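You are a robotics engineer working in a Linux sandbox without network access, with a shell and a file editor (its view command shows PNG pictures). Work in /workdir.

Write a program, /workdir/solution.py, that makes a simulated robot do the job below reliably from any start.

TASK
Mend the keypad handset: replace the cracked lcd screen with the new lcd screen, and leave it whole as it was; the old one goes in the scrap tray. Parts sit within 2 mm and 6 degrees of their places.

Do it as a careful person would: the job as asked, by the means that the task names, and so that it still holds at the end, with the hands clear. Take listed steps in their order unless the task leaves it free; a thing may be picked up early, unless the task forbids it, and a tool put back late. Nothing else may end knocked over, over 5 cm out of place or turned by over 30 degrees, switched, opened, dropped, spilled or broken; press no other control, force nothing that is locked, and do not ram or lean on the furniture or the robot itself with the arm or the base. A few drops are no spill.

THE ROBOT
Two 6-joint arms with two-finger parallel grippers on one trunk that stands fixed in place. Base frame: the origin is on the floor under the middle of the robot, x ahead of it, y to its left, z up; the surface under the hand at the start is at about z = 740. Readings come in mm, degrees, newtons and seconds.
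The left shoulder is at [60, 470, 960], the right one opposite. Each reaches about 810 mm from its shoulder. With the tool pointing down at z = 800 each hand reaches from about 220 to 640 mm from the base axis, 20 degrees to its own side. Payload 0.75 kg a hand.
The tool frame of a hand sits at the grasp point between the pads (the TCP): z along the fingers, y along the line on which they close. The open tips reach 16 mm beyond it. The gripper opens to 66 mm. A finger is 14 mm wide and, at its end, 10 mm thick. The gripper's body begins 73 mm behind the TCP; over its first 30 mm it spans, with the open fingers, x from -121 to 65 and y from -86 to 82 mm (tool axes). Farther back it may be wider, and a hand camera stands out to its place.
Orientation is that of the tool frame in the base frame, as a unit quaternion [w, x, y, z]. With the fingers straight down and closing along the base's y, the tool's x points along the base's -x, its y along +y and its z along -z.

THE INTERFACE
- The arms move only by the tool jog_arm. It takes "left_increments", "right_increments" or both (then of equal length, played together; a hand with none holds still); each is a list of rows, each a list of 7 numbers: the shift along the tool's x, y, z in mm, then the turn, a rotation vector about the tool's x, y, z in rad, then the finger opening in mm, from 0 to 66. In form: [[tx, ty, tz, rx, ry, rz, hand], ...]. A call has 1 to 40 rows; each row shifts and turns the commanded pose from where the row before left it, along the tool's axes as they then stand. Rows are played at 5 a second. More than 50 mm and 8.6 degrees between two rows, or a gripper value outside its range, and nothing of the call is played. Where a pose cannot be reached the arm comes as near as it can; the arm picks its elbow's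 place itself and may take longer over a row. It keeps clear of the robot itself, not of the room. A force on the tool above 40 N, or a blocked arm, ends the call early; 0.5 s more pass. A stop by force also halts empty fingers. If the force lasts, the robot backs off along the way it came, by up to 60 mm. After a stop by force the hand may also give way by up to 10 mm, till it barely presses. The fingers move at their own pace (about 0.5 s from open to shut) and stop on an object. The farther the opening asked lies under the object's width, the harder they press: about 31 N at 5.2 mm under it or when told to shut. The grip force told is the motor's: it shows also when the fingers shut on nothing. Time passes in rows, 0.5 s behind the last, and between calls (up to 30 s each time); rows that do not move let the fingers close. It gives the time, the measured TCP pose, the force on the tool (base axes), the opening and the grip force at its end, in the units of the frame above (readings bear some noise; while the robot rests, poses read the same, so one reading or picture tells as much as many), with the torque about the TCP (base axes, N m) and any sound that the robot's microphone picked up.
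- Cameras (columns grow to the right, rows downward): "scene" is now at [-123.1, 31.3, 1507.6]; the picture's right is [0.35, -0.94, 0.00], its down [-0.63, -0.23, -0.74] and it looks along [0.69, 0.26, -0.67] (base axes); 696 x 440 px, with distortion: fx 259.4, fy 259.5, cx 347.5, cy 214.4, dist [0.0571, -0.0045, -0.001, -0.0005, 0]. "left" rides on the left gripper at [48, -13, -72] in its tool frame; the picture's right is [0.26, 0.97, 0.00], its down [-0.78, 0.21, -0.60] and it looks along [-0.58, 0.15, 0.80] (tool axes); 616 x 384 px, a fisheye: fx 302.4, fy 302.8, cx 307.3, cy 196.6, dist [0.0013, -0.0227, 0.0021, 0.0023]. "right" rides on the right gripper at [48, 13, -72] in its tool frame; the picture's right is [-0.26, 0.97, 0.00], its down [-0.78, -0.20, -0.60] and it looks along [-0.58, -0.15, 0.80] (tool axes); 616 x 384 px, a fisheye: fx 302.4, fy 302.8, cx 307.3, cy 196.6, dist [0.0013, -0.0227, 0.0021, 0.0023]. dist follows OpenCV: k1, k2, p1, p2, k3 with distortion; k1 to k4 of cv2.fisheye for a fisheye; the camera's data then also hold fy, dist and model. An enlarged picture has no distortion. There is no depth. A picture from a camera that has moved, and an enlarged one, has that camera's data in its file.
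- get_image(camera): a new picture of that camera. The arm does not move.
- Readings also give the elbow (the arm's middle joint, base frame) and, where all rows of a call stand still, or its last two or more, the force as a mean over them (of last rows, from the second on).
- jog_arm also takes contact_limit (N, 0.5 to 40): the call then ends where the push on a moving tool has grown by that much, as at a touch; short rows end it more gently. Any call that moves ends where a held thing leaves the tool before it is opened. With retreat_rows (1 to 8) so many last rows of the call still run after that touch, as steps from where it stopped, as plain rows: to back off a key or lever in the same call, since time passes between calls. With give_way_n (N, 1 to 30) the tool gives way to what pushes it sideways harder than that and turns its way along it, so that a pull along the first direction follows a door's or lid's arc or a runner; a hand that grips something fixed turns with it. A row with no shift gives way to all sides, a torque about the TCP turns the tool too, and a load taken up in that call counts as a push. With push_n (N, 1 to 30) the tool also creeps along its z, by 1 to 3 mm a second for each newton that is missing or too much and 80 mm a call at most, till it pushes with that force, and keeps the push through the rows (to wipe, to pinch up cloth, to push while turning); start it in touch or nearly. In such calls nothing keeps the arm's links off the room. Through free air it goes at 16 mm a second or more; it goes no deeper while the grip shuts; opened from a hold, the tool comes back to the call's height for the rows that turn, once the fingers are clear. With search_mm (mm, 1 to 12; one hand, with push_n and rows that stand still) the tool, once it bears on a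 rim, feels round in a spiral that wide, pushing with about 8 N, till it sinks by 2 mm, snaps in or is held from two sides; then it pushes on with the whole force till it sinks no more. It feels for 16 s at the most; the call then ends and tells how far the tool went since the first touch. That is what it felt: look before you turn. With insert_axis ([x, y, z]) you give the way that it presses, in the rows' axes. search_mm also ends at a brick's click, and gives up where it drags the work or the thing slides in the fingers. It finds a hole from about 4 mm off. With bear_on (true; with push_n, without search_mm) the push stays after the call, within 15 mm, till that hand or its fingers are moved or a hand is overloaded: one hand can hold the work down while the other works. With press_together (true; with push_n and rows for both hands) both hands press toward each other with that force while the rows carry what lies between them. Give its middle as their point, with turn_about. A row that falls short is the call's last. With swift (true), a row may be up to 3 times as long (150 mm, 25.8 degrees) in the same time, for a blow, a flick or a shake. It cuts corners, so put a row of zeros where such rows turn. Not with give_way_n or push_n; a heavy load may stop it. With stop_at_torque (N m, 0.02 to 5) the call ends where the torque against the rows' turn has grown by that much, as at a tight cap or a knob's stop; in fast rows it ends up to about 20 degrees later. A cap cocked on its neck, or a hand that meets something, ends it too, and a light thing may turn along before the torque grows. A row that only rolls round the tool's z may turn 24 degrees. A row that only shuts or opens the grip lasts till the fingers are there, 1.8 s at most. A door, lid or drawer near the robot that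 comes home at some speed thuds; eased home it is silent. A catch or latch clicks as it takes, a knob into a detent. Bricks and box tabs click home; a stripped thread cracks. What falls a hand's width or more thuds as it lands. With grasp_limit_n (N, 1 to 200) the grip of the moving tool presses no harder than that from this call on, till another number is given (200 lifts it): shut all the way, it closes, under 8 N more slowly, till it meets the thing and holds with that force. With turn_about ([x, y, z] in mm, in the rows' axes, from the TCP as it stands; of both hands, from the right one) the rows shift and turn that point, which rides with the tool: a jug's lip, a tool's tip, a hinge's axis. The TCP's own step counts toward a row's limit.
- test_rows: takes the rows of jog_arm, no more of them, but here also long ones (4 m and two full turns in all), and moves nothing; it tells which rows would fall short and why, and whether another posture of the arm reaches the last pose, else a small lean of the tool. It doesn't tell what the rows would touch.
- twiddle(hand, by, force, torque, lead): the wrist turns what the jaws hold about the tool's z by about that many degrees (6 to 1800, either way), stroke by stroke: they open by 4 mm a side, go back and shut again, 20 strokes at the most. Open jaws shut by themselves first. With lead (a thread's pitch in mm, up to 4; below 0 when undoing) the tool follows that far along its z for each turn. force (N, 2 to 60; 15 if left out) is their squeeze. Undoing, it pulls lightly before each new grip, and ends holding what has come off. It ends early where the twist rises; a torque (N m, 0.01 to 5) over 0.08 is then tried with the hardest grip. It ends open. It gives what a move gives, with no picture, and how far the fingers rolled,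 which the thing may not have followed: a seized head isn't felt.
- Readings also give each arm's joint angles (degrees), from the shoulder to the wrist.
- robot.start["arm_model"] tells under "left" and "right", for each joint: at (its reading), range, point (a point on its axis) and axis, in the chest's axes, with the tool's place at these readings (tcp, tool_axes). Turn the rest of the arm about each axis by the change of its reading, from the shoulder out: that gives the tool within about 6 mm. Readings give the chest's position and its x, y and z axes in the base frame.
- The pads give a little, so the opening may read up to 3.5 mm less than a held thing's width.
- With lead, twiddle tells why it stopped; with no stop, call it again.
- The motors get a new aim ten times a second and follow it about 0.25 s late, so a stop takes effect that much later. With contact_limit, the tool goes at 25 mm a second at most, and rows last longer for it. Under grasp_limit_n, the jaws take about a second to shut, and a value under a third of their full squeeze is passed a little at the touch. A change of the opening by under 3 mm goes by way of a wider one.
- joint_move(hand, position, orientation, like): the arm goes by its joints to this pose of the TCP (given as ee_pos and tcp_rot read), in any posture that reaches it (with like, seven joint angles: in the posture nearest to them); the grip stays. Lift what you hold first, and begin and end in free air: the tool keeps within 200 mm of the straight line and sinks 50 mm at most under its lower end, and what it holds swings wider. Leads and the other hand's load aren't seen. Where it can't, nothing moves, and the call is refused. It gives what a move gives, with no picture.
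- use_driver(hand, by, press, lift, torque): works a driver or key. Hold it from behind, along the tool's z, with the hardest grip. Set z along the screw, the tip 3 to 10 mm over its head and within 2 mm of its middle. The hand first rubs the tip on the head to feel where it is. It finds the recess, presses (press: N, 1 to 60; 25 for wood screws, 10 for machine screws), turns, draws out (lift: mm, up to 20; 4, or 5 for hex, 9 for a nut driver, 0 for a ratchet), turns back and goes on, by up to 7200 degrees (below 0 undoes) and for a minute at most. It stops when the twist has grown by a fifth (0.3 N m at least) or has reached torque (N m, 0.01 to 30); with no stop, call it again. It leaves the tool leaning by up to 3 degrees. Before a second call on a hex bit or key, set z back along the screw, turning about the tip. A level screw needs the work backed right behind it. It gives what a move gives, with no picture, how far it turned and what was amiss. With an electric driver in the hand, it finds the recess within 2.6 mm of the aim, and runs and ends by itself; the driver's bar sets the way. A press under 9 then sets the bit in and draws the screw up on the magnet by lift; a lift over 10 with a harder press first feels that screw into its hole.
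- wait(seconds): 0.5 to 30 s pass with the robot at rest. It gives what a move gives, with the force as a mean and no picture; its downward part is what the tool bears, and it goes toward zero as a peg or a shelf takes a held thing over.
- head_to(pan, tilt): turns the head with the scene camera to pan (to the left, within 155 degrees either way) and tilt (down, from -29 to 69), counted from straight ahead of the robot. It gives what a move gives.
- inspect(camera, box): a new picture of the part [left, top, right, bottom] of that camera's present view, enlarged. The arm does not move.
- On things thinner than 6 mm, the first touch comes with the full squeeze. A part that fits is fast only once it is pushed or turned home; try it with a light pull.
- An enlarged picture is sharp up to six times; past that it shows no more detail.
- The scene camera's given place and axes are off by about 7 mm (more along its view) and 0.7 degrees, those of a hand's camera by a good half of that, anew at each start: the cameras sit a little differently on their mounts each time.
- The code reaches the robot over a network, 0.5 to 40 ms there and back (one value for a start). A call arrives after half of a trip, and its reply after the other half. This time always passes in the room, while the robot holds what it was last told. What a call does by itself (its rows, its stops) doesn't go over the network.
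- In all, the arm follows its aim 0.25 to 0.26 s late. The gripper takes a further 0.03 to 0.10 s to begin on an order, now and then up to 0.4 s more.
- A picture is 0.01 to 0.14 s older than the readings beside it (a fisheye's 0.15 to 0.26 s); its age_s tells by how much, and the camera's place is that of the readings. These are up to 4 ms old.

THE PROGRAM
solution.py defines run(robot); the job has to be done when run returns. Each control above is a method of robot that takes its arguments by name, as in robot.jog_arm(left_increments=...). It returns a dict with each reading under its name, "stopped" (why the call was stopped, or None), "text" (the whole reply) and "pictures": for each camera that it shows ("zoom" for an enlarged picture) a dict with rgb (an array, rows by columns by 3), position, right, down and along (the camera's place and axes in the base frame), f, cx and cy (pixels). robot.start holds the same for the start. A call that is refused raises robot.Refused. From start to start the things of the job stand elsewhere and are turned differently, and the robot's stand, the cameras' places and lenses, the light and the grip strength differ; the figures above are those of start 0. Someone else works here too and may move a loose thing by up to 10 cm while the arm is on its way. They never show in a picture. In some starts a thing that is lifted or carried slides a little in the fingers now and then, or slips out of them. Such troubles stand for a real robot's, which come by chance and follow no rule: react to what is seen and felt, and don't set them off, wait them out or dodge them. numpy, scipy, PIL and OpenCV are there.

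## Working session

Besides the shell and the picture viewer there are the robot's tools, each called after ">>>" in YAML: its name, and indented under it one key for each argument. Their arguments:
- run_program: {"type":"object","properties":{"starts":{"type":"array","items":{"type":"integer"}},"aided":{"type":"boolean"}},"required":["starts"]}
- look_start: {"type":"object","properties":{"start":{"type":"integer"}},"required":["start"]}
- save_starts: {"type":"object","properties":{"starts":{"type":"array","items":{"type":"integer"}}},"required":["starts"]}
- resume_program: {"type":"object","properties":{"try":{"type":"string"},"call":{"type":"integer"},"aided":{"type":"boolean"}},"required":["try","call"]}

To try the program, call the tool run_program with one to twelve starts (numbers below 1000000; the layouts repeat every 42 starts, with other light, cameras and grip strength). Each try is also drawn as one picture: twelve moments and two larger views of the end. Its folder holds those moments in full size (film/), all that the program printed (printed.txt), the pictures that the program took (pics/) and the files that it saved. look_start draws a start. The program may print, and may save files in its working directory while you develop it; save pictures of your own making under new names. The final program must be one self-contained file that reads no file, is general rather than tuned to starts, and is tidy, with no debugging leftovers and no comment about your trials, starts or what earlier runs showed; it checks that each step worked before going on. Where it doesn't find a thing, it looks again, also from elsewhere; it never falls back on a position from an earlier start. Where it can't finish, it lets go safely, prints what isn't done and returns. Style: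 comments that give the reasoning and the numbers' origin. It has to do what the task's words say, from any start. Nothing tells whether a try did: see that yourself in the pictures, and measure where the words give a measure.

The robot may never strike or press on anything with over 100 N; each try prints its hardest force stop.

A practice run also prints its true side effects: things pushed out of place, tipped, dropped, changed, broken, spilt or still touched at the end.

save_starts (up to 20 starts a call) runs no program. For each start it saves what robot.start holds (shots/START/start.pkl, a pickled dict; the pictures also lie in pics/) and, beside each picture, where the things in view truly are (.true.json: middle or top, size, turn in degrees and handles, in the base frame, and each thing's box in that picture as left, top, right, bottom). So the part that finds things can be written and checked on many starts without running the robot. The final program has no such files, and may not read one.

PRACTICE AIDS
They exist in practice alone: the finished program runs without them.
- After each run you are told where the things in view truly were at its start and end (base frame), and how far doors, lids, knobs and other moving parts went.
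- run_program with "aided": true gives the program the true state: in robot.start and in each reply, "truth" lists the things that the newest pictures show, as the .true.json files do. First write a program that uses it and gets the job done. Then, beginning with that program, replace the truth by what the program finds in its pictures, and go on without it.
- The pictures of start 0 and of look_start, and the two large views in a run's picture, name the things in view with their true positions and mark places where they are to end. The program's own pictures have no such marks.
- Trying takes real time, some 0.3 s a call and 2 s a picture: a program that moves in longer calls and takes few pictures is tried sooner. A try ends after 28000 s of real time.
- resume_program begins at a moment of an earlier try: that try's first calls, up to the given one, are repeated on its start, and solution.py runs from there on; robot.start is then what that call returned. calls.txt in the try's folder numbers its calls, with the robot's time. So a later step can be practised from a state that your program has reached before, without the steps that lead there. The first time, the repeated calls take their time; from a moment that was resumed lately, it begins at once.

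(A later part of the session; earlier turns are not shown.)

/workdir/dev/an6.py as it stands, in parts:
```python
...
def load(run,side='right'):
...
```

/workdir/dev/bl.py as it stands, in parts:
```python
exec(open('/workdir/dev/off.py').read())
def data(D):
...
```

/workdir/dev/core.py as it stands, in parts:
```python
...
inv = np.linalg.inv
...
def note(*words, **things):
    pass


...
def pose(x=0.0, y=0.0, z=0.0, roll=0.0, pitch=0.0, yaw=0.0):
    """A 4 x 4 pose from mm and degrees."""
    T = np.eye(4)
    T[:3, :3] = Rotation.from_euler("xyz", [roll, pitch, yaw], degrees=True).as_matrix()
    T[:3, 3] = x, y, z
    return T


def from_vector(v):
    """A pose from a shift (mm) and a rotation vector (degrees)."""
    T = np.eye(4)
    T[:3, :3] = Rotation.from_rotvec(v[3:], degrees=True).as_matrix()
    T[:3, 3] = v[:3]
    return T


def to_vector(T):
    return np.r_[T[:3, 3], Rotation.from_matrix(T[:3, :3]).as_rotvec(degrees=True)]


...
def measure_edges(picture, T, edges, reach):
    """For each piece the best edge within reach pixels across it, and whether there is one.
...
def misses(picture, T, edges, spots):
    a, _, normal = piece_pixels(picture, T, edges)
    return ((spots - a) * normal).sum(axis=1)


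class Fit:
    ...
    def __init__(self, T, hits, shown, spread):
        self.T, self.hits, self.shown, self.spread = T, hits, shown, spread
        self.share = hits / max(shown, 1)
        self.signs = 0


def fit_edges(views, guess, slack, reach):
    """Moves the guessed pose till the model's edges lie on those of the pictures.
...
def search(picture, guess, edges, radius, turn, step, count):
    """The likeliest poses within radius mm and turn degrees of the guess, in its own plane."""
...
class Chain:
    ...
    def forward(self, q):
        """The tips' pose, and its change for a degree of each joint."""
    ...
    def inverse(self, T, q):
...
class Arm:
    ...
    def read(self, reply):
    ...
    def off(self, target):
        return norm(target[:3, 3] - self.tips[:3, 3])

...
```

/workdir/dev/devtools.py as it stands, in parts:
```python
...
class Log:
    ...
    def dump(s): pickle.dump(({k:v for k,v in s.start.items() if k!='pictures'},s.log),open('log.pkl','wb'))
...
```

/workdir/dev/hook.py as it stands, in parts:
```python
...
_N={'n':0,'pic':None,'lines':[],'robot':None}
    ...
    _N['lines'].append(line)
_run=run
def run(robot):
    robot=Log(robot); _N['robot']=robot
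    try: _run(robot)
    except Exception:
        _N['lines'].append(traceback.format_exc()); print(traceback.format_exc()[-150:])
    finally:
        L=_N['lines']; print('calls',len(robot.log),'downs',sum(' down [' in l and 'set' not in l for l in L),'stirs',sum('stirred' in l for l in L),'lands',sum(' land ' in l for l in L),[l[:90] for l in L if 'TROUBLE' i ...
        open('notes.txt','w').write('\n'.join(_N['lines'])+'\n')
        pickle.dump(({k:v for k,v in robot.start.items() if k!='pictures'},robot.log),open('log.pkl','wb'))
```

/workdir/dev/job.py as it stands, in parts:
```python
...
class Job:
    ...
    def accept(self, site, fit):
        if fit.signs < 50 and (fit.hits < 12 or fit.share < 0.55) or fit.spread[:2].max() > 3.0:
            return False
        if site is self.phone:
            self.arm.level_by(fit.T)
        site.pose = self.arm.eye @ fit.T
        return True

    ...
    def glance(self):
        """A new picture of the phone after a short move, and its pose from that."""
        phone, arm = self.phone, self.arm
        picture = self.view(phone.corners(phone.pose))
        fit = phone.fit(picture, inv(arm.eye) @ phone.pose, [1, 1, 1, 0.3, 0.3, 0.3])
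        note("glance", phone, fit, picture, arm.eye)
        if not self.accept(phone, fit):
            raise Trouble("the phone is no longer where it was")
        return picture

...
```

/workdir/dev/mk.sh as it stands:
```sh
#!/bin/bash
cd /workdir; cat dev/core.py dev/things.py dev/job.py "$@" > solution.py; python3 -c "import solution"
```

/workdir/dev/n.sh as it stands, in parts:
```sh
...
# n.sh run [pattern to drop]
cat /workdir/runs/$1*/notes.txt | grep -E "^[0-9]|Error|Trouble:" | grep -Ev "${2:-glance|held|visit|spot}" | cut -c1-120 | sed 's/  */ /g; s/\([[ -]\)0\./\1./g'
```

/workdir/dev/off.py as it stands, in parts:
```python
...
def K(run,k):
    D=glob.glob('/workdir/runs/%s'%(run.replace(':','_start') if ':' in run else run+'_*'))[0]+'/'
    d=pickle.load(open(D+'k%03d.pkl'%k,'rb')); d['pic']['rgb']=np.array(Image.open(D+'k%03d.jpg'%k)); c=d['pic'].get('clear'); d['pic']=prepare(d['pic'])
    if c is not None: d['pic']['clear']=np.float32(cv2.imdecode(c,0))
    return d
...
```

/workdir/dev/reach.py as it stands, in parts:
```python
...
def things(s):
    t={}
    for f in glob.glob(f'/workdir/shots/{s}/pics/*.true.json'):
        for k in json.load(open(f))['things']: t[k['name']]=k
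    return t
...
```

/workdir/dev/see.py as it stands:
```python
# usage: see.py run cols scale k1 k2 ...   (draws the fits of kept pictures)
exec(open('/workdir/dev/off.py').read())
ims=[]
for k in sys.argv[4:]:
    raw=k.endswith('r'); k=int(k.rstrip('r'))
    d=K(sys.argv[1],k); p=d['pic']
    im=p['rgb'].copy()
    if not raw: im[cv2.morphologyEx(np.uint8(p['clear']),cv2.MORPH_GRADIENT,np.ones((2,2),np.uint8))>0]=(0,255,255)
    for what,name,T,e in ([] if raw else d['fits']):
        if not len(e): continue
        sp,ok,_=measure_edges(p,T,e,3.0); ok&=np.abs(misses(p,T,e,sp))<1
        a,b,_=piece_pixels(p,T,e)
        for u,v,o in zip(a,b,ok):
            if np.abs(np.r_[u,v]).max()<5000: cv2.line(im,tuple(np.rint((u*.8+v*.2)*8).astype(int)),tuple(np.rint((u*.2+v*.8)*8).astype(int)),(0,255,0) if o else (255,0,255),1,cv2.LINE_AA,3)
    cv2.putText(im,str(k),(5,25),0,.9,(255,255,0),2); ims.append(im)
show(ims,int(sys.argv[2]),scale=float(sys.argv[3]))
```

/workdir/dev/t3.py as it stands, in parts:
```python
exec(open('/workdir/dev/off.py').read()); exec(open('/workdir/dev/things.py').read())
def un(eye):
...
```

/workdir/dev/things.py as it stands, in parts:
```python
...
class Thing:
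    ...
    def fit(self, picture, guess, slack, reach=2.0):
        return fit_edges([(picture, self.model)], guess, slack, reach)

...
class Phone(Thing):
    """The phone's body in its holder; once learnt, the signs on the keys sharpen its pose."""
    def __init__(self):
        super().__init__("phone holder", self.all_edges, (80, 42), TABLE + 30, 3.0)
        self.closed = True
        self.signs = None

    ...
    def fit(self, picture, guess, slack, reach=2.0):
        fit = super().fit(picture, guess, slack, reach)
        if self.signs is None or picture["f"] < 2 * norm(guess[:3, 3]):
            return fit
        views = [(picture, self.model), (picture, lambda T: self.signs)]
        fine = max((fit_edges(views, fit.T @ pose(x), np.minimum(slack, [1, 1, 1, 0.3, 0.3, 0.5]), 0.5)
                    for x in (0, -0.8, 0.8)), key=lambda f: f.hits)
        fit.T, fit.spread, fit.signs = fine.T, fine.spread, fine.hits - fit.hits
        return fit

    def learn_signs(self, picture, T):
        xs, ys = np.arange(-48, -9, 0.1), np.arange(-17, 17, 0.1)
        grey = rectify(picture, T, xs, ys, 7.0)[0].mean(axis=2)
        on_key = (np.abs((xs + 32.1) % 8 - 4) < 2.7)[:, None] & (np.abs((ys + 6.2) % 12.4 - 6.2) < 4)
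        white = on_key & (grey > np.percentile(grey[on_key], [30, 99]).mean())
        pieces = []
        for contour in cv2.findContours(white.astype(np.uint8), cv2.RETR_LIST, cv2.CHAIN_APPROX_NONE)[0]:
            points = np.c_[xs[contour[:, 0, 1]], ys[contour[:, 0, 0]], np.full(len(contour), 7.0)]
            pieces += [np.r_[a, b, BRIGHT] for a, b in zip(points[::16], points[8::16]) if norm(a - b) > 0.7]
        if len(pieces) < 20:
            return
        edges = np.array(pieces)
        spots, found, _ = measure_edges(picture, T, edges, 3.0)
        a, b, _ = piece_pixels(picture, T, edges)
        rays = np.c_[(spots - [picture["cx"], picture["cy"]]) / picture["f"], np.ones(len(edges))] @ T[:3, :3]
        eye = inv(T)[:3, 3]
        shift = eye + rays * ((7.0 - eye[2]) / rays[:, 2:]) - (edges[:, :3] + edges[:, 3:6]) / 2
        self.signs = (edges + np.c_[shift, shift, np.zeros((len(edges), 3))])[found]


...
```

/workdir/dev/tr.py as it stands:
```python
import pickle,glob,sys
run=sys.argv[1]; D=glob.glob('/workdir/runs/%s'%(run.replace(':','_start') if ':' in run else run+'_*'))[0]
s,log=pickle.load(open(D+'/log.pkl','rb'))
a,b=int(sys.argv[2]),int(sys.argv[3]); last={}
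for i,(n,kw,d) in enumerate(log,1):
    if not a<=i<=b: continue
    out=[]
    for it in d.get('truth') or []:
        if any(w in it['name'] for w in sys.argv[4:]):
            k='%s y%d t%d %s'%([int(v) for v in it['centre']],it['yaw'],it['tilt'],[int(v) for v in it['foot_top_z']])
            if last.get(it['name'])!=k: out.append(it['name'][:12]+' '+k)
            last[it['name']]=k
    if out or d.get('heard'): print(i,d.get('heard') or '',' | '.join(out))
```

```bash
cd /workdir; cp dev/core.py dev/old/core_d.py; cp dev/things.py dev/old/things_d.py; cp dev/job.py dev/old/job_d.py
python3 - <<'E'
import re
s=open('dev/things.py').read()
old=s[s.index("        views = [(picture, self.model), (picture, lambda T: self.signs)]"):s.index("    def learn_signs")]
new='''        views = [(picture, self.model), (picture, lambda T: self.signs)]
        fits = []
        for start in (fit.T, guess, guess @ pose(z=1.5), guess @ pose(z=-1.5)):
            fits += [fit_edges(views, T, np.minimum(slack, [1, 1, 1, 0.3, 0.3, 0.5]), 0.5)
                     for T in search(picture, start, self.signs, 4.0, 1.0, 0.25, 2)]
            fine = max(fits, key=lambda f: f.hits)
            if fine.hits - fit.hits > 0.7 * len(self.signs):
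                break
        fit.T, fit.spread, fit.signs = fine.T, fine.spread, fine.hits - fit.hits
        return fit

'''
s=s.replace(old,new)
s=s.replace("""        self.signs = (edges + np.c_[shift, shift, np.zeros((len(edges), 3))])[found]""","""        edges[:, [0, 1, 3, 4]] += shift[:, [0, 1, 0, 1]]
        self.signs = edges[found]""")
open('dev/things.py','w').write(s)
E
cat > dev/t4.py <<'E'
exec(open('/workdir/dev/off.py').read()); exec(open('/workdir/dev/things.py').read())
import time,re
run=sys.argv[1]; D=glob.glob('/workdir/runs/%s'%run.replace(':','_start'))[0]
L=[l.split() for l in open(D+'/notes.txt') if re.search('(glance|visit) phone',l)]
ph=Phone(); rng=np.random.default_rng(0)
for i,l in enumerate(L):
    k=int(l[1][1:]); d=K(run,k); f=[x for x in d['fits'] if x[1]=='phone holder'][0]; T=f[2]
    if i==0: ph.learn_signs(d['pic'],T); print(len(ph.signs)); continue
    ph.closed=len(f[3])>100
    if k<int(sys.argv[2]): continue
    t=time.time(); out=[]
    for j in range(3):
        g=T@from_vector(rng.normal(size=6)*[1,1,.7,.2,.2,.3]*(j>0))
        r=ph.fit(d['pic'],g,[1,1,1,.3,.3,.3]); out.append('%d %s'%(r.signs,to_vector(inv(T)@r.T)[:3]))
    print(k,l[5],*out,'%.2fs'%((time.time()-t)/3))
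E
python3 dev/t4.py 028:16 37; python3 dev/t4.py 028:5 62
```

```text
134
37 49/50+132 132 [0.01 0.00 -0.00] 131 [0.01 -0.00 -0.00] 138 [0.01 0.00 -0.00] 0.26s
38 45/46+116 119 [0.00 0.01 -0.01] 114 [0.01 0.00 0.00] 126 [0.01 0.01 -0.01] 0.31s
39 43/46+123 122 [0.01 -0.01 0.01] 120 [-0.00 -0.00 0.00] 121 [0.00 0.00 0.00] 0.27s
40 57/66+114 112 [-0.01 -0.02 -0.02] 112 [-0.01 -0.02 -0.02] 120 [-0.01 -0.02 -0.03] 0.29s
44 42/53+131 125 [0.02 0.00 0.00] 125 [0.01 -0.01 0.01] 126 [0.02 -0.01 0.01] 0.28s
45 46/48+34 122 [-1.63 -0.02 -0.07] 121 [-1.63 -0.02 -0.07] 122 [-1.62 -0.02 -0.07] 0.30s
46 43/48+34 122 [-1.44 0.04 -0.21] 123 [-1.43 0.03 -0.20] 123 [-1.43 0.03 -0.20] 0.28s
47 41/42+34 118 [-1.64 -0.08 -0.07] 118 [-1.65 -0.08 -0.07] 125 [-1.64 -0.08 -0.07] 0.27s
48 42/48+32 110 [-1.74 -0.11 0.02] 112 [-1.74 -0.11 0.02] 113 [-1.74 -0.11 0.02] 0.25s
49 41/47+31 122 [-1.35 0.07 -0.05] 122 [-1.35 0.06 -0.04] 121 [-1.34 0.04 -0.04] 0.26s
50 44/49+33 119 [-2.73 -0.03 -0.04] 118 [-2.73 -0.03 -0.04] 118 [-2.73 -0.03 -0.04] 0.26s
51 41/48+32 116 [-1.82 0.06 -0.07] 117 [-1.82 0.06 -0.07] 146 [-1.81 0.06 -0.07] 0.29s
52 41/50+35 128 [-2.82 -0.02 -0.07] 126 [-2.83 -0.02 -0.07] 127 [-2.82 -0.02 -0.07] 0.26s
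53 42/51+34 120 [-3.08 -0.04 -0.04] 121 [-3.10 -0.04 -0.05] 148 [-3.05 -0.05 -0.03] 0.55s
54 47/50+26 117 [-3.02 -0.06 -0.03] 115 [-3.02 -0.06 -0.03] 117 [-3.02 -0.06 -0.03] 0.27s
55 44/49+28 121 [-1.47 0.07 -0.07] 121 [-1.47 0.07 -0.07] 121 [-1.46 0.07 -0.07] 0.25s
56 39/47+36 127 [-2.94 -0.07 0.01] 127 [-2.94 -0.07 0.01] 131 [-2.95 -0.07 0.01] 0.32s
57 43/51+32 124 [-2.85 -0.04 -0.04] 128 [-2.85 -0.06 -0.04] 124 [-2.85 -0.04 -0.04] 0.37s
58 40/48+38 127 [-3.00 -0.06 -0.05] 129 [-3.01 -0.06 -0.05] 126 [-2.99 -0.07 -0.05] 0.25s
66 46/55+120 114 [-0.00 -0.00 0.02] 114 [0.00 0.01 0.01] 118 [-0.01 -0.00 0.02] 0.24s
67 46/48+33 122 [-1.39 0.02 -0.21] 123 [-1.39 0.02 -0.21] 123 [-1.38 0.02 -0.21] 0.24s
68 48/48+30 120 [-1.67 -0.00 -0.08] 123 [-1.67 -0.03 -0.10] 121 [-1.67 -0.00 -0.08] 0.27s
69 40/42+33 119 [-1.75 -0.05 -0.07] 139 [-1.73 -0.06 -0.07] 119 [-1.75 -0.05 -0.07] 0.25s
70 43/43+31 118 [-1.91 -0.11 0.01] 117 [-1.92 -0.11 0.01] 117 [-1.92 -0.11 0.01] 0.27s
71 42/42+26 113 [-1.09 0.01 -0.14] 117 [-1.09 0.02 -0.14] 114 [-1.09 0.01 -0.14] 0.25s
72 40/47+34 125 [-2.93 -0.01 -0.03] 124 [-2.92 -0.01 -0.02] 125 [-2.93 -0.01 -0.02] 0.25s
73 38/48+32 122 [-3.13 -0.05 -0.07] 125 [-3.12 -0.04 -0.06] 124 [-3.12 -0.05 -0.07] 0.26s
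74 38/48+45 131 [-3.19 -0.04 -0.04] 128 [-3.18 -0.03 -0.05] 129 [-3.17 -0.04 -0.04] 0.25s
75 41/49+26 126 [-5.47 -0.17 -0.04] 126 [-5.48 -0.18 -0.06] 34 [2.49 -0.22 0.05] 0.82s
84 47/56+122 119 [0.01 0.00 -0.01] 121 [0.03 0.02 -0.04] 119 [0.03 0.01 -0.03] 0.26s
85 48/48+35 121 [-1.82 0.04 -0.06] 123 [-1.82 0.04 -0.06] 119 [-1.82 0.05 -0.06] 0.27s
86 45/48+37 118 [-1.29 0.03 -0.02] 119 [-1.29 0.03 -0.02] 124 [-1.29 0.04 -0.02] 0.29s
87 41/46+28 120 [-2.92 -0.09 -0.04] 120 [-2.92 -0.09 -0.04] 120 [-2.92 -0.10 -0.04] 0.29s
88 42/47+29 116 [-2.93 -0.06 -0.08] 119 [-2.93 -0.05 -0.08] 117 [-2.93 -0.06 -0.08] 0.26s
89 43/48+28 116 [-1.33 0.06 -0.05] 115 [-1.32 0.04 -0.06] 115 [-1.32 0.04 -0.06] 0.27s
90 36/50+134 133 [0.01 -0.00 0.00] 130 [0.01 -0.00 0.00] 130 [0.01 -0.00 0.00] 0.26s
91 37/53+134 136 [0.01 -0.01 -0.01] 135 [0.02 -0.01 -0.01] 132 [0.01 -0.01 -0.00] 0.24s
111 47/55+125 120 [0.01 0.00 0.00] 123 [0.01 0.00 0.00] 120 [0.01 0.00 -0.00] 0.28s
112 47/48+28 119 [-1.47 0.04 -0.22] 123 [-1.47 0.04 -0.22] 120 [-1.47 0.04 -0.22] 0.26s
113 49/51+30 122 [-1.61 0.11 -0.10] 123 [-1.62 0.11 -0.11] 122 [-1.60 0.08 -0.09] 0.28s
114 39/43+32 118 [-1.20 0.03 -0.10] 115 [-1.20 0.03 -0.10] 118 [-1.20 0.03 -0.10] 0.27s
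115 39/42+34 115 [-1.49 0.03 -0.20] 114 [-1.50 0.03 -0.20] 115 [-1.50 0.01 -0.20] 0.29s
116 41/42+32 114 [-1.44 0.00 -0.20] 114 [-1.45 0.01 -0.20] 115 [-1.43 -0.00 -0.20] 0.28s
117 41/47+33 126 [-2.84 -0.04 -0.03] 128 [-2.83 -0.04 -0.03] 126 [-2.84 -0.03 -0.03] 0.24s
118 37/44+36 122 [-2.98 -0.10 -0.05] 126 [-2.98 -0.09 -0.05] 122 [-2.95 -0.13 -0.04] 0.28s
131
62 28/35+103 107 [0.01 0.01 -0.01] 106 [0.01 -0.00 0.02] 111 [-0.01 -0.01 -0.00] 0.26s
63 18/26+128 127 [-0.00 0.00 0.00] 128 [-0.01 -0.01 -0.00] 127 [0.01 0.01 0.00] 0.28s
64 30/38+131 132 [-0.03 -0.01 -0.02] 134 [-0.05 -0.02 -0.03] 135 [-0.04 -0.02 -0.03] 0.32s
65 30/31+46 123 [-1.43 0.05 -0.15] 123 [-1.44 0.03 -0.16] 122 [-1.44 0.03 -0.16] 0.28s
66 24/25+111 110 [-0.00 -0.00 -0.00] 110 [0.00 -0.00 -0.00] 110 [0.00 -0.00 0.00] 0.29s
67 94/132+136 127 [-0.00 -0.01 -0.00] 114 [0.00 -0.01 -0.00] 117 [-0.00 -0.02 -0.00] 0.32s
```

```bash
cd /workdir; python3 - <<'E'
s=open('dev/core.py').read()
s=s.replace("""        self.signs = 0
""","""        self.signs = 0
""")
open('dev/core.py','w').write(s)
s=open('dev/things.py').read()
old=s[s.index("        views = [(picture, self.model), (picture, lambda T: self.signs)]"):s.index("    def learn_signs")]
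new='''        views = [(picture, self.model), (picture, lambda T: self.signs)]
        for start in (fit.T, guess, guess @ pose(z=1.5), guess @ pose(z=-1.5)):
            for T in search(picture, start, self.signs, 4.0, 1.0, 0.25, 2):
                fine = fit_edges(views, T, np.minimum(slack, [1, 1, 1, 0.3, 0.3, 0.5]), 0.5)
                spots, found, _ = measure_edges(picture, fine.T, self.signs, 3.0)
                signs = int((found & (np.abs(misses(picture, fine.T, self.signs, spots)) < 1.0)).sum())
                if signs > max(fit.signs, 0.45 * len(self.signs)):
                    fit.T, fit.spread, fit.signs = fine.T, fine.spread, signs
            if fit.signs > 0.7 * len(self.signs):
                break
        return fit

'''
s=s.replace(old,new)
open('dev/things.py','w').write(s)
s=open('dev/job.py').read()
s=s.replace("""        fit = phone.fit(picture, inv(arm.eye) @ phone.pose, [1, 1, 1, 0.3, 0.3, 0.3])
        note("glance", phone, fit, picture, arm.eye)
        if not self.accept(phone, fit):""","""        fit = phone.fit(picture, inv(arm.eye) @ phone.pose, [1, 1, 1, 0.3, 0.3, 0.3])
        note("glance", phone, fit, picture, arm.eye)
        if not fit.signs or not self.accept(phone, fit):""")
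s=s.replace("if fit.signs < 50 and (","if not fit.signs and (")
open('dev/job.py','w').write(s)
s=open('dev/hook.py').read()
s=s.replace("_run=run\n","""_rd=Arm.read; _N['st']=[]
def _read(s,r):
    _rd(s,r)
    if hasattr(s,'command'): _N['st'].append((len(_N['robot'].log),s.side,s.q.copy(),s.chain.inverse(s.command,s.q),s.chain.forward(s.q),np.r_[r[s.side+'_force'],r[s.side+'_moment']],s.sag.copy()))
Arm.read=_read
_run=run
""")
s=s.replace("        open('notes.txt'","        pickle.dump(_N['st'],open('st.pkl','wb'))\n        open('notes.txt'")
open('dev/hook.py','w').write(s)
E
python3 dev/t4.py 028:16 112; dev/mk.sh dev/hook.py
```

```text
134
112 47/48+28 132 [-1.47 0.04 -0.22] 132 [-1.47 0.04 -0.22] 133 [-1.46 0.03 -0.22] 0.29s
113 49/51+30 128 [-1.60 0.10 -0.09] 128 [-1.60 0.10 -0.09] 129 [-1.60 0.09 -0.09] 0.26s
114 39/43+32 126 [-1.20 0.03 -0.10] 126 [-1.20 0.03 -0.10] 126 [-1.20 0.03 -0.10] 0.27s
115 39/42+34 123 [-1.49 0.03 -0.20] 123 [-1.51 0.05 -0.21] 123 [-1.50 0.04 -0.20] 0.27s
116 41/42+32 122 [-1.44 0.00 -0.20] 122 [-1.43 0.00 -0.20] 121 [-1.43 -0.00 -0.20] 0.25s
117 41/47+33 132 [-2.84 -0.04 -0.03] 133 [-2.83 -0.05 -0.03] 132 [-2.84 -0.04 -0.03] 0.28s
118 37/44+36 128 [-2.98 -0.10 -0.05] 128 [-2.96 -0.13 -0.04] 128 [-2.96 -0.11 -0.04] 0.26s
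```

>>> run_program:
  starts: [16,5]
  aided: true

```text
start 16: the program ran to its end; ended at 511 s after 245 calls; force stops 0; side effects: none; picture: runs/029_start16/film.png
truly, at the start (base frame, mm): new lcd screen middle [320.0, -89.0, 755.0], turned -106.0 degrees; keypad middle [387.0, 50.0, 774.0], turned -90.0 degrees; phone front middle [415.0, 50.0, 772.0], turned -90.0 degrees; cracked lcd screen middle [439.0, 50.0, 772.0], turned -90.0 degrees; scrap top [375.0, 229.0, 744.0], turned -85.0 degrees; spare screen board middle [354.0, -128.0, 750.0], turned -106.0 degrees; scrap tray middle [375.0, 229.0, 751.0], turned -85.0 degrees; phone holder middle [415.0, 50.0, 753.0], turned -90.0 degrees
truly, at the end (base frame, mm): new lcd screen middle [439.0, 50.0, 772.0], turned -90.0 degrees; keypad phone middle [415.0, 50.0, 767.0], turned -90.0 degrees; keypad middle [387.0, 50.0, 774.0], turned -90.0 degrees; screen bezel middle [439.0, 50.0, 774.0], turned -90.0 degrees; phone front middle [345.0, -161.0, 757.0], turned -107.0 degrees; cracked lcd screen middle [376.0, 229.0, 746.0], turned -126.0 degrees; scrap top [375.0, 228.0, 744.0], turned -85.0 degrees; phone holder middle [415.0, 50.0, 753.0], turned -90.0 degrees; spare screen board middle [354.0, -128.0, 750.0], turned -106.0 degrees; scrap tray middle [375.0, 228.0, 751.0], turned -85.0 degrees; keypad phone leaflet middle [703.0, 55.0, 873.0], turned -99.0 degrees; folded blue t-shirt middle [455.0, 646.0, 769.0], turned -89.0 degrees; folded blue t-shirt middle [461.0, 638.0, 749.0], turned -91.0 degrees
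ution.py", line 961, in sight
    raise Trouble(f"the {part.name} is no longer where it was")
<run_path>.Trouble: the bezel is no longer where it was

calls 245 downs 1 stirs 1 lands 21 ['175   TROUBLE the right arm was stopped: stopped in row 6 (right hand): the held thing lef', '191   TROUBLE the bezel is no longer where it was', '207   TROUBLE the right arm was stopped: out of reach', '224   TROUBLE the bezel is no longer where it was', "237   TROUBLE the hand's camera does not find the bezel", '245   TROUBLE the bezel is no longer where it was']

start 5: the program ran to its end; ended at 426 s after 231 calls; force stops 0; side effects: none; picture: runs/029_start5/film.png
truly, at the start (base frame, mm): new lcd screen middle [374.0, -130.0, 755.0], turned -70.0 degrees; keypad phone middle [365.0, 50.0, 767.0], turned -90.0 degrees; keypad middle [337.0, 50.0, 774.0], turned -90.0 degrees; screen bezel middle [389.0, 50.0, 773.0], turned -90.0 degrees; phone front middle [365.0, 50.0, 772.0], turned -90.0 degrees; cracked lcd screen middle [389.0, 50.0, 772.0], turned -90.0 degrees; scrap top [365.0, 198.0, 744.0], turned -130.0 degrees; scrap tray middle [365.0, 198.0, 751.0], turned -130.0 degrees; spare screen board middle [425.0, -141.0, 750.0], turned -70.0 degrees; phone holder middle [365.0, 50.0, 753.0], turned -90.0 degrees; keypad phone leaflet middle [676.0, 100.0, 873.0], turned -85.0 degrees; replacement screen middle [305.0, -433.0, 754.0], turned -90.0 degrees; folded blue t-shirt middle [405.0, 646.0, 769.0], turned -89.0 degrees; folded blue t-shirt middle [411.0, 638.0, 749.0], turned -91.0 degrees; pressure plate middle [465.0, -433.0, 757.0], turned -90.0 degrees
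truly, at the end (base frame, mm): new lcd screen middle [384.0, -40.0, 742.0], turned 109.0 degrees; keypad phone middle [365.0, 50.0, 767.0], turned -90.0 degrees; keypad middle [337.0, 50.0, 774.0], turned -90.0 degrees; screen bezel middle [453.0, -102.0, 747.0], turned -68.0 degrees; phone front middle [440.0, -175.0, 757.0], turned -68.0 degrees; cracked lcd screen middle [367.0, 199.0, 746.0], turned -127.0 degrees; scrap top [365.0, 198.0, 744.0], turned -130.0 degrees; spare screen board middle [427.0, -146.0, 750.0], turned -68.0 degrees; phone holder middle [365.0, 50.0, 753.0], turned -90.0 degrees; pressure plate middle [465.0, -433.0, 757.0], turned -90.0 degrees; scrap tray middle [365.0, 198.0, 751.0], turned -130.0 degrees; replacement screen middle [305.0, -433.0, 754.0], turned -90.0 degrees; phone board middle [385.0, -525.0, 746.0], turned -90.0 degrees; foam pad middle [465.0, -525.0, 755.0], turned -90.0 degrees; purple phone middle [305.0, -525.0, 757.0], turned -90.0 degrees; keypad phone leaflet middle [676.0, 100.0, 873.0], turned -85.0 degrees
  raise Trouble(f"the {self.side} arm was stopped: {reply['stopped'] or 'out of reach'}")
<run_path>.Trouble: the right arm was stopped: out of reach

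calls 231 downs 0 stirs 0 lands 13 ['154   TROUBLE the right arm was stopped: stopped in row 7 (right hand): the held thing lef', '189   TROUBLE the fingers do not get down beside the new screen', '211   TROUBLE the right arm was stopped: stopped in row 6 (right hand): the held thing lef', '229   TROUBLE the right arm was stopped: out of reach']
```

```bash
cd /workdir; for s in 16 5; do echo == $s; grep -nE "^(1[3-9][0-9]|2[0-9][0-9]) " runs/029_start$s/notes.txt | cut -d: -f2- | grep -v " land " | cut -c1-150 | sed 's/  */ /g' | tail -42 | head -30; done; python3 dev/tr.py 029:16 160 210 bezel;  python3 dev/tr.py 029:5 140 231 new
```

```text
== 16
162 beside [-0.56 0.15 0.06 0.15 0.03 0.21]
164 gripped [1.80 1.26 0.50 0.12 -0.04 -0.01] 39.5
169 k42 held bezel 61/67+0 [1.40 1.80 0.39 0.18 -0.34 0.37]
169 k42 visit phone holder 45/53+113 [418.20 51.81 772.87 0.14 -0.02 -0.96]
174 k43 held bezel 65/67+0 [-0.09 -0.01 0.02 0.03 0.09 -0.03]
174 k43 glance phone holder 48/48+121 [418.01 51.65 772.63 -0.03 -0.06 -0.95]
175 >> stopped in row 6 (right hand): the held thing left the tool; the commanded pose is now the measured one
175 TROUBLE the right arm was stopped: stopped in row 6 (right hand): the held thing left the tool; the commanded pose is now the measured one
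178 ===== seat bezel
180 k44 lying bezel 66/67+0 [24.26 9.46 1.96 -6.57 1.49 -0.06]
182 k45 lying bezel 50/67+0 [19.58 12.63 6.29 -5.35 3.35 1.28]
185 k46 lying bezel 56/67+0 [27.09 19.61 -4.58 -4.44 17.11 8.58]
191 k47 lying bezel 36/67+0 [37.81 19.71 -12.14 0.33 2.43 1.20]
191 TROUBLE the bezel is no longer where it was
194 ===== seat bezel
196 k48 lying bezel 48/67+0 [28.92 9.13 -3.04 -6.35 -0.11 1.32]
198 k49 lying bezel 46/67+0 [27.91 12.28 2.32 -5.16 -0.41 2.09]
201 k50 lying bezel 41/67+0 [35.85 6.28 3.90 -4.87 -1.57 4.78]
206 k51 lying bezel 41/67+0 [35.31 8.59 -3.48 -5.30 -2.61 2.94]
206 beside [0.15 -4.72 4.68 0.06 19.39 1.90]
207 >> right hand out of reach, approached as far as the arm can: row 11 (row 11: joint 2 at its end (1 is at the shoulder); short by 3.0 mm and 
207 TROUBLE the right arm was stopped: out of reach
210 ===== seat bezel
212 k52 lying bezel 40/67+0 [22.78 4.42 4.08 0.47 -0.14 1.17]
217 k53 hunt bezel 39/55+0 [399.06 47.26 754.15 -3.90 -1.38 90.38]
219 k54 lying bezel 50/67+0 [-33.76 8.00 -20.48 -1.24 3.02 91.85]
221 k55 lying bezel 46/67+0 [-38.25 6.02 -19.14 -1.75 3.75 91.87]
224 k56 lying bezel 39/67+0 [-38.17 4.53 -11.72 -1.16 3.20 91.59]
224 TROUBLE the bezel is no longer where it was
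225 >> heard: snap
== 5
169 beside [0.34 0.03 3.39 -0.15 -0.05 0.11]
171 k43 lying new screen 62/71+0 [21.20 -109.81 -31.47 0.22 -0.43 10.37]
171 beside [0.10 0.78 3.41 -0.08 -0.07 0.14]
173 k44 lying new screen 63/71+0 [21.26 -109.95 -31.70 0.22 -0.49 10.29]
173 beside [0.96 0.90 3.35 -0.22 -0.34 0.03]
175 k45 lying new screen 63/71+0 [21.00 -109.93 -31.57 0.14 -0.46 10.33]
175 beside [-0.18 0.74 3.52 0.03 -0.09 -0.29]
177 k46 lying new screen 63/71+0 [21.18 -109.89 -31.63 0.22 -0.50 10.35]
177 beside [-0.49 0.55 3.39 -0.12 -0.41 0.21]
179 k47 lying new screen 62/71+0 [21.31 -109.67 -31.63 0.20 -0.41 10.45]
179 beside [0.54 0.99 3.47 0.05 -0.15 -0.28]
181 k48 lying new screen 63/71+0 [21.33 -110.01 -31.70 0.18 -0.50 10.28]
181 beside [-0.76 2.85 3.47 0.02 -0.54 0.26]
183 k49 lying new screen 63/71+0 [21.18 -109.66 -31.76 0.23 -0.42 10.29]
183 beside [-0.28 1.68 3.40 0.04 -0.03 0.11]
185 k50 lying new screen 63/71+0 [21.61 -109.85 -31.67 0.21 -0.48 10.31]
185 beside [-1.39 1.63 3.54 0.26 -0.11 0.16]
187 k51 lying new screen 63/71+0 [21.50 -109.68 -31.68 0.25 -0.45 10.27]
187 beside [0.52 0.56 3.41 0.11 -0.38 0.04]
189 k52 lying new screen 63/71+0 [21.52 -109.55 -31.66 0.26 -0.45 10.23]
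189 beside [0.53 0.83 3.41 0.13 -0.27 -0.07]
189 TROUBLE the fingers do not get down beside the new screen
192 ===== seat new screen
194 k53 lying new screen 71/71+0 [20.23 -109.31 -31.72 0.24 -0.25 10.42]
197 k54 lying new screen 63/71+0 [20.72 -109.96 -32.00 0.15 -0.46 10.37]
201 k55 lying new screen 62/71+0 [20.93 -109.92 -31.45 0.20 -0.49 10.33]
201 beside [-0.15 0.63 -0.51 0.07 -0.14 0.13]
203 k56 lying new screen 63/71+0 [20.81 -109.89 -31.44 0.24 -0.47 10.29]
203 beside [-0.24 1.00 -0.13 0.11 0.06 0.08]
205 k57 lying new screen 62/71+0 [21.01 -109.84 -31.75 0.22 -0.44 10.28]
160  screen bezel [399, -111, 747] y-106 t0 [745, 750]
163  screen bezel [399, -110, 747] y-106 t0 [745, 750]
164  screen bezel [401, -110, 748] y-106 t0 [745, 751]
165  screen bezel [400, -111, 757] y-106 t0 [755, 760]
166  screen bezel [399, -113, 768] y-106 t1 [765, 771]
167  screen bezel [401, -109, 798] y-106 t0 [795, 800]
168  screen bezel [441, 51, 799] y-90 t0 [797, 802]
170  screen bezel [439, 48, 780] y-90 t0 [777, 783]
171  screen bezel [439, 50, 779] y-90 t0 [776, 782]
172  screen bezel [440, 49, 779] y-90 t0 [776, 781]
173  screen bezel [440, 49, 778] y-90 t0 [776, 781]
175  screen bezel [441, 59, 775] y-90 t7 [769, 780]
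186  screen bezel [440, 62, 775] y-89 t5 [770, 779]
187  screen bezel [440, 61, 775] y-89 t5 [770, 779]
189  screen bezel [440, 60, 775] y-89 t5 [770, 779]
190  screen bezel [441, 60, 774] y-89 t5 [770, 779]
192  screen bezel [441, 61, 775] y-90 t5 [770, 779]
193  screen bezel [439, 57, 774] y-89 t6 [770, 779]
207  screen bezel [439, 50, 774] y-88 t0 [772, 776]
140  new lcd scre [374, -130, 755] y-70 t0 [753, 757]
150  new lcd scre [374, -130, 755] y-69 t0 [753, 757]
151  new lcd scre [373, -131, 765] y-70 t1 [763, 768]
152  new lcd scre [376, -128, 780] y-70 t1 [778, 782]
153  new lcd scre [376, -129, 797] y-70 t1 [795, 799]
154  new lcd scre [380, -57, 742] y-79 t0 [740, 744]
207  new lcd scre [381, -57, 742] y-79 t0 [740, 744]
208  new lcd scre [381, -59, 751] y-79 t0 [748, 753]
209  new lcd scre [382, -59, 763] y-79 t1 [760, 765]
210  new lcd scre [382, -59, 799] y-79 t1 [797, 801]
211  new lcd scre [384, -40, 742] y109 t180 [740, 744]
```

```bash
cd /workdir; cat > dev/drops.py <<'E'
import pickle,glob,sys,numpy as np,os
for D in sorted(glob.glob('/workdir/runs/*')):
    if D.split('/')[-1][:3]<sys.argv[1] or not os.path.exists(D+'/log.pkl'): continue
    try: s,log=pickle.load(open(D+'/log.pkl','rb'))
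    except Exception: continue
    out=[];t0=None;ops=[]
    for i,(n,kw,d) in enumerate(log,1):
        if n!='jog_arm': continue
        side='left' if 'left_increments' in kw else 'right'
        g=kw[side+'_increments'][-1][6]; o=d[side+'_opening']; f=d[side+'_gripper_force']
        if g==0 and t0 is None and o>20: t0=d['time'];ops=[];i0=i;F=0
        if t0 is not None:
            lost='held thing left' in d['text']
            if lost or g>0:
                out.append('%s%d-%d w%.1f-%.1f f%.0f %.0fs'%('LOST ' if lost else '',i0,i,ops[1] if len(ops)>1 else 0,ops[-1],F,d['time']-t0)); t0=None
            else: ops.append(o);F=f
    print(D.split('/')[-1],' | '.join(out))
E
python3 dev/drops.py 010
```

```text
010_start2 18-31 w49.3-49.3 f32 24s | 32-45 w49.3-49.3 f32 22s | 57-75 w39.7-39.7 f32 35s | 87-96 w34.5-34.5 f31 17s | 97-107 w34.5-34.5 f31 21s | 126-152 w34.8-35.0 f32 42s | 163-166 w39.6-39.6 f32 3s | 171-174 w39.5-39.5 f32 2s | 178-197 w39.6-39.6 f32 31s
011_start2 20-30 w49.1-49.1 f32 21s
012_start2 21-32 w49.3-49.3 f31 22s | 44-52 w39.8-39.8 f32 16s | 67-77 w34.9-34.9 f31 20s | 95-124 w34.8-34.8 f31 49s | 141-158 w39.7-39.7 f31 29s | 168-186 w49.2-49.2 f32 31s
013_start0 25-33 w49.4-49.4 f30 16s | 45-53 w39.8-39.8 f30 16s | 76-86 w34.8-34.8 f30 19s | 99-116 w34.8-34.8 f30 28s | 126-143 w39.8-39.8 f29 28s | 155-173 w49.2-49.2 f29 31s
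013_start1 23-33 w49.4-49.4 f32 20s | LOST 50-52 w39.5-39.5 f31 2s
013_start16 25-33 w49.3-49.3 f32 16s | LOST 48-55 w39.8-39.8 f32 14s
013_start5 23-32 w49.3-49.3 f29 19s | 42-50 w39.8-39.8 f30 17s | LOST 69-74 w34.9-34.9 f30 10s
018_start0 
019_start0 
021_start0 22-34 w49.5-49.5 f30 22s | 46-58 w49.5-49.6 f31 30s | 70-82 w49.2-49.2 f30 21s | 94-106 w49.5-49.5 f30 21s
025_start0 30-40 w49.6-49.6 f30 22s | 56-65 w39.5-39.5 f31 19s | 87-89 w0.0-0.0 f25 2s | 117-119 w0.0-0.0 f24 2s | 130-132 w0.0-0.0 f22 2s | 147-149 w0.0-0.0 f24 2s
025_start1 25-35 w49.5-49.5 f32 20s | 47-57 w39.8-39.8 f33 21s | 70-89 w34.7-34.7 f33 37s | 104-119 w34.6-34.6 f33 31s | 132-150 w39.9-39.9 f32 35s | 164-186 w49.1-49.1 f32 52s
026_start0 
026_start3 
027_start0 28-37 w49.5-49.5 f30 18s | 54-64 w39.7-39.7 f30 20s | 87-97 w34.7-34.7 f31 22s | 113-129 w34.7-34.7 f31 31s | 143-171 w39.8-39.8 f30 53s | 187-205 w49.5-49.5 f30 34s
027_start16 32-43 w49.3-49.3 f32 23s | 60-62 w0.0-0.0 f24 2s | 77-87 w39.7-39.7 f32 20s | 112-123 w34.9-34.9 f32 23s | 143-156 w34.5-34.5 f32 25s | LOST 174-220 w39.4-39.4 f32 74s
027_start8 34-43 w49.3-49.3 f31 18s | 62-71 w39.8-39.8 f31 18s | 87-107 w34.5-34.5 f31 43s | 140-154 w34.5-34.5 f30 28s | LOST 168-180 w39.8-39.8 f31 24s | 203-230 w39.7-39.7 f31 53s | 244-259 w49.6-49.6 f31 30s
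028_start16 30-40 w49.6-49.6 f31 19s | 61-71 w39.9-39.9 f30 19s | 96-108 w35.1-34.7 f30 24s | LOST 127-129 w34.9-34.9 f32 3s | 143-156 w34.9-34.9 f32 23s | 168-219 w39.7-39.7 f32 98s | 235-270 w39.3-39.3 f31 68s | LOST 289-318 w39.6-39.6 f32 56s | 337-348 w40.0-40.0 f31 21s
028_start5 25-35 w49.2-49.2 f29 19s | 53-65 w39.6-39.6 f29 24s | 86-105 w35.0-35.0 f28 36s | 128-152 w34.8-34.8 f28 46s | 168-204 w39.5-39.5 f30 70s | 216-233 w49.3-49.3 f29 34s
029_start16 29-39 w49.4-49.4 f31 19s | 58-68 w40.0-40.0 f31 20s | 106-117 w35.0-35.0 f32 22s | 133-148 w34.9-34.9 f32 30s | LOST 163-175 w39.5-39.5 f32 27s
029_start5 34-46 w49.5-48.9 f28 24s | 63-75 w39.6-39.6 f29 24s | 100-125 w35.0-35.0 f28 48s | LOST 149-154 w35.1-35.1 f28 10s | LOST 206-211 w34.5-34.5 f29 10s
```

```bash
cd /workdir; for r in 027_start16 028_start16 029_start16 028_start5 029_start5 027_start8 027_start0 025_start1; do echo == $r; grep -E "gripped|held|left the" runs/$r/notes.txt | grep -v TROUBLE | python3 -c "
import sys,re,numpy as np
first=False
for l in sys.stdin:
    if 'left the' in l: print('   LOST',l.split()[0]); continue
    v=np.array(re.search(r'\[(.*?)\]',l).group(1).split(),float)
    if 'gripped' in l: g=v; first=True; continue
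    if first or abs(v[:3]).max()>0.6 or abs(v[3:]).max()>1.2: print('  ',' '.join(l.split()[:1]+l.split()[3:4]),'first g=%s'%g[:3] if first else '',v)
    first=False
"; done
```

```text
== 027_start16
   38 front first g=[ 0.04 -0.33 -0.21] [-0.49 -0.06 -0.52 -0.62 -0.25 -0.31]
   83 bezel first g=[0.82 0.23 1.81] [-0.48  0.34  0.75  0.03 -0.14 -0.13]
   118 cracked first g=[ 1.16 -0.23  0.29] [-0.21 -0.19 -0.22  0.34  1.53  0.33]
   149 new first g=[2.02 0.32 1.33] [ 0.73  0.63  0.96 -0.77 -0.12  0.12]
   180 bezel first g=[ 1.04 -0.57  0.73] [ 0.9  -0.79  0.32  0.09 -0.14 -0.01]
   185 bezel  [-0.15  0.03  0.05 -0.08  1.23  0.01]
   189 bezel  [-0.14  0.01  0.07 -0.06  2.2   0.06]
   216 bezel  [-0.07 -0.07 -1.7  -0.67  2.27 -0.1 ]
   LOST 220
== 028_start16
   35 front first g=[ 0.27  0.29 -0.02] [-0.42  0.17 -0.25 -0.55 -0.24 -0.3 ]
   66 bezel first g=[-0.74  0.95 -0.34] [-0.69  0.43 -0.62  0.48 -0.15  0.09]
   102 cracked first g=[ 0.76 -0.1   0.02] [-0.01  0.15 -0.84  0.52  1.55 -0.03]
   LOST 129
   149 new first g=[ 0.29  0.19 -0.09] [ 0.    0.56 -0.1  -0.13  0.25 -0.14]
   174 bezel first g=[ 1.07  0.67 -0.02] [ 1.03  0.6   0.08  0.04  0.12 -0.44]
   183 bezel  [-0.3   0.04  0.1  -0.11  3.49 -0.07]
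   202 bezel  [-0.06  0.02 -0.03 -0.    1.57  0.06]
   208 bezel  [-0.1  -0.   -0.04 -0.09  3.22 -0.08]
   241 bezel first g=[1.97 1.22 0.72] [ 1.14  1.35  0.75  0.   -0.19 -0.11]
   248 bezel  [-0.16 -0.03  0.12 -0.18  3.14  0.02]
   250 bezel  [-0.18 -0.01  0.1  -0.05  1.45 -0.15]
   254 bezel  [-1.03 -0.04 -0.24  0.17  1.88  0.27]
   256 bezel  [ 1.06  0.05  0.27 -0.15 -1.98 -0.13]
   258 bezel  [-0.12 -0.06  0.1  -0.01  1.77 -0.07]
   260 bezel  [ 0.    0.06  0.03 -0.25  2.8  -0.24]
   295 bezel first g=[ 0.41 -0.04  0.2 ] [-0.04  0.23  0.41 -0.48  0.05 -0.07]
   304 bezel  [-0.17  0.01  0.1  -0.17  3.51 -0.07]
   306 bezel  [-0.21 -0.05  0.14  0.01  1.8   0.01]
   312 bezel  [ 1.73  0.79  2.04  3.63 -7.18  5.89]
   317 bezel  [-3.7  -0.56 -1.48 -3.32  8.94 -5.66]
   LOST 318
   343 bezel first g=[-0.03  0.2  -0.21] [ 0.04  0.27  0.05  1.24 -0.1  -0.09]
   380 bezel first g=[1.19 0.98 0.2 ] [ 1.1   0.81  0.11 -0.18 -0.24  0.27]
   389 bezel  [-0.37  0.01  0.2  -0.22  3.45 -0.02]
   395 bezel  [-1.46 -0.02 -0.    0.3   2.05  0.51]
   397 bezel  [-7.27  0.01 -0.04 -0.31  2.13 -0.22]
== 029_start16
   34 front first g=[ 1.01  0.08 -0.2 ] [-0.51  0.24 -0.15 -0.42 -0.67 -0.18]
   63 bezel first g=[ 0.53  0.19 -0.19] [-0.99 -0.07 -0.76  0.13 -0.09 -0.03]
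   112 cracked first g=[ 0.1 -0.2  0.2] [ 0.1   0.38 -0.36  0.39  1.44  0.12]
   139 new first g=[ 0.43  0.5  -0.29] [ 0.13  0.23 -0.14 -0.09  0.24 -0.18]
   169 bezel first g=[1.8  1.26 0.5 ] [ 1.4   1.8   0.39  0.18 -0.34  0.37]
   LOST 175
== 028_start5
   30 front first g=[-0.16  0.37 -0.31] [-0.69 -0.13 -0.05  0.25 -0.19  0.19]
   59 bezel first g=[ 0.06  0.37 -0.21] [-0.92  0.2  -0.45  0.11 -0.12  0.1 ]
   92 cracked first g=[ 0.3  -0.24  0.09] [-0.53 -0.31  0.04  0.01 -0.35  0.14]
   134 new first g=[ 0.24 -0.48 -0.21] [ 0.28 -0.89  0.36 -0.16  0.12  0.02]
   142 new  [ 0.04  0.01  0.06  0.   -1.55  0.07]
   174 bezel first g=[1.11 0.52 0.23] [-7.8  -0.13  0.21 -0.18 -0.83  0.63]
   181 bezel  [-0.25  0.02  0.52  0.12  3.59  0.  ]
   188 bezel  [-0.29  0.04  0.5  -0.16  2.82 -0.07]
   194 bezel  [ 4.96 -0.16 -0.41 -0.11  0.62  0.13]
   196 bezel  [-0.63  0.25  0.44 -0.32  0.31 -0.48]
   222 front first g=[1.   0.1  0.41] [ 0.64 -0.59  0.67 -0.68 -0.21  0.08]
== 029_start5
   40 front first g=[-0.04  0.33 -0.3 ] [-0.63 -0.16  0.14  0.26 -0.15  0.19]
   69 bezel first g=[ 0.03 -0.17 -0.3 ] [-0.85 -0.   -0.54  0.14 -0.05  0.17]
   106 cracked first g=[ 0.43 -0.3  -0.01] [-0.51  0.16  0.05  0.02 -0.28  0.14]
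   120 cracked  [-0.09 -0.   -1.76  0.02 -2.32  0.04]
   LOST 154
   LOST 211
== 027_start8
   39 front first g=[1.59 0.05 1.69] [-0.01  0.06 -0.12 -0.19  0.33  0.07]
   67 bezel first g=[ 1.06  0.06 -0.2 ] [ 0.16  0.07 -0.56  0.19 -0.08 -0.41]
   93 cracked first g=[1.46 0.67 0.2 ] [ 0.11  0.45  0.09  0.08  0.15 -0.02]
   146 new first g=[ 0.95  0.02 -0.1 ] [ 0.52 -0.07 -0.14  0.42 -0.45  0.07]
   174 bezel first g=[1.65 0.66 1.5 ] [ 0.51  0.19  0.35  0.63 -0.13 -0.98]
   LOST 180
   208 bezel first g=[ 1.82 -0.27 -1.21] [ 0.89 -0.54 -0.14  0.04 -0.36 -0.03]
   250 front first g=[ 0.57 -0.94  0.4 ] [-0.72 -1.03  0.1   0.4   0.21 -0.02]
== 027_start0
   33 front first g=[1.02 0.76 0.5 ] [-0.91  0.24  0.14  0.07 -0.23  0.19]
   60 bezel first g=[0.79 0.03 1.3 ] [-0.83 -0.09  1.69  0.15 -0.11  0.03]
   93 cracked first g=[ 0.62 -0.13 -0.09] [-0.9  -0.34 -0.03  0.09 -0.12 -0.02]
   119 new first g=[ 0.28 -0.16  0.29] [-0.04 -0.07 -0.09 -0.36  0.12  0.16]
   126 new  [ 0.08  0.    0.09  0.12 -2.09  0.01]
   128 new  [-0.08  0.    0.08  0.12  1.96 -0.02]
   149 bezel first g=[0.34 0.66 0.3 ] [-0.75  0.41  1.   -0.24  1.1   0.59]
   193 front first g=[0.82 2.01 0.5 ] [-0.32  2.04  0.19 -0.2   0.01  0.52]
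   204 front  [ 0.73 -0.02 -0.22 -0.16  0.11 -0.06]
== 025_start1
   31 front first g=[-0.31  0.46  1.25] [ 0.01  0.33 -0.03  0.11  0.18  0.05]
   52 bezel first g=[-0.88  0.17 -1.06] [-0.12  0.06  0.16  0.1  -0.09 -0.16]
   77 cracked first g=[-0.45 -0.2   0.15] [-0.04 -0.28  0.71  0.58 -0.08 -0.07]
   110 new first g=[-0.26  0.15 -0.05] [ 0.04  0.02  0.85  1.33 -0.09 -0.06]
   138 bezel first g=[-1.1  -0.68  0.13] [ 0.45 -0.98  0.22  0.04  0.02 -0.63]
   170 front first g=[-1.57  1.05 -0.46] [ 0.02  0.48  0.15  1.07 -0.03  0.13]
```

```bash
cd /workdir; python3 dev/see.py 029:16 3 0.6 44 45 46 44r 45r 48
```

```text
(no output)
```

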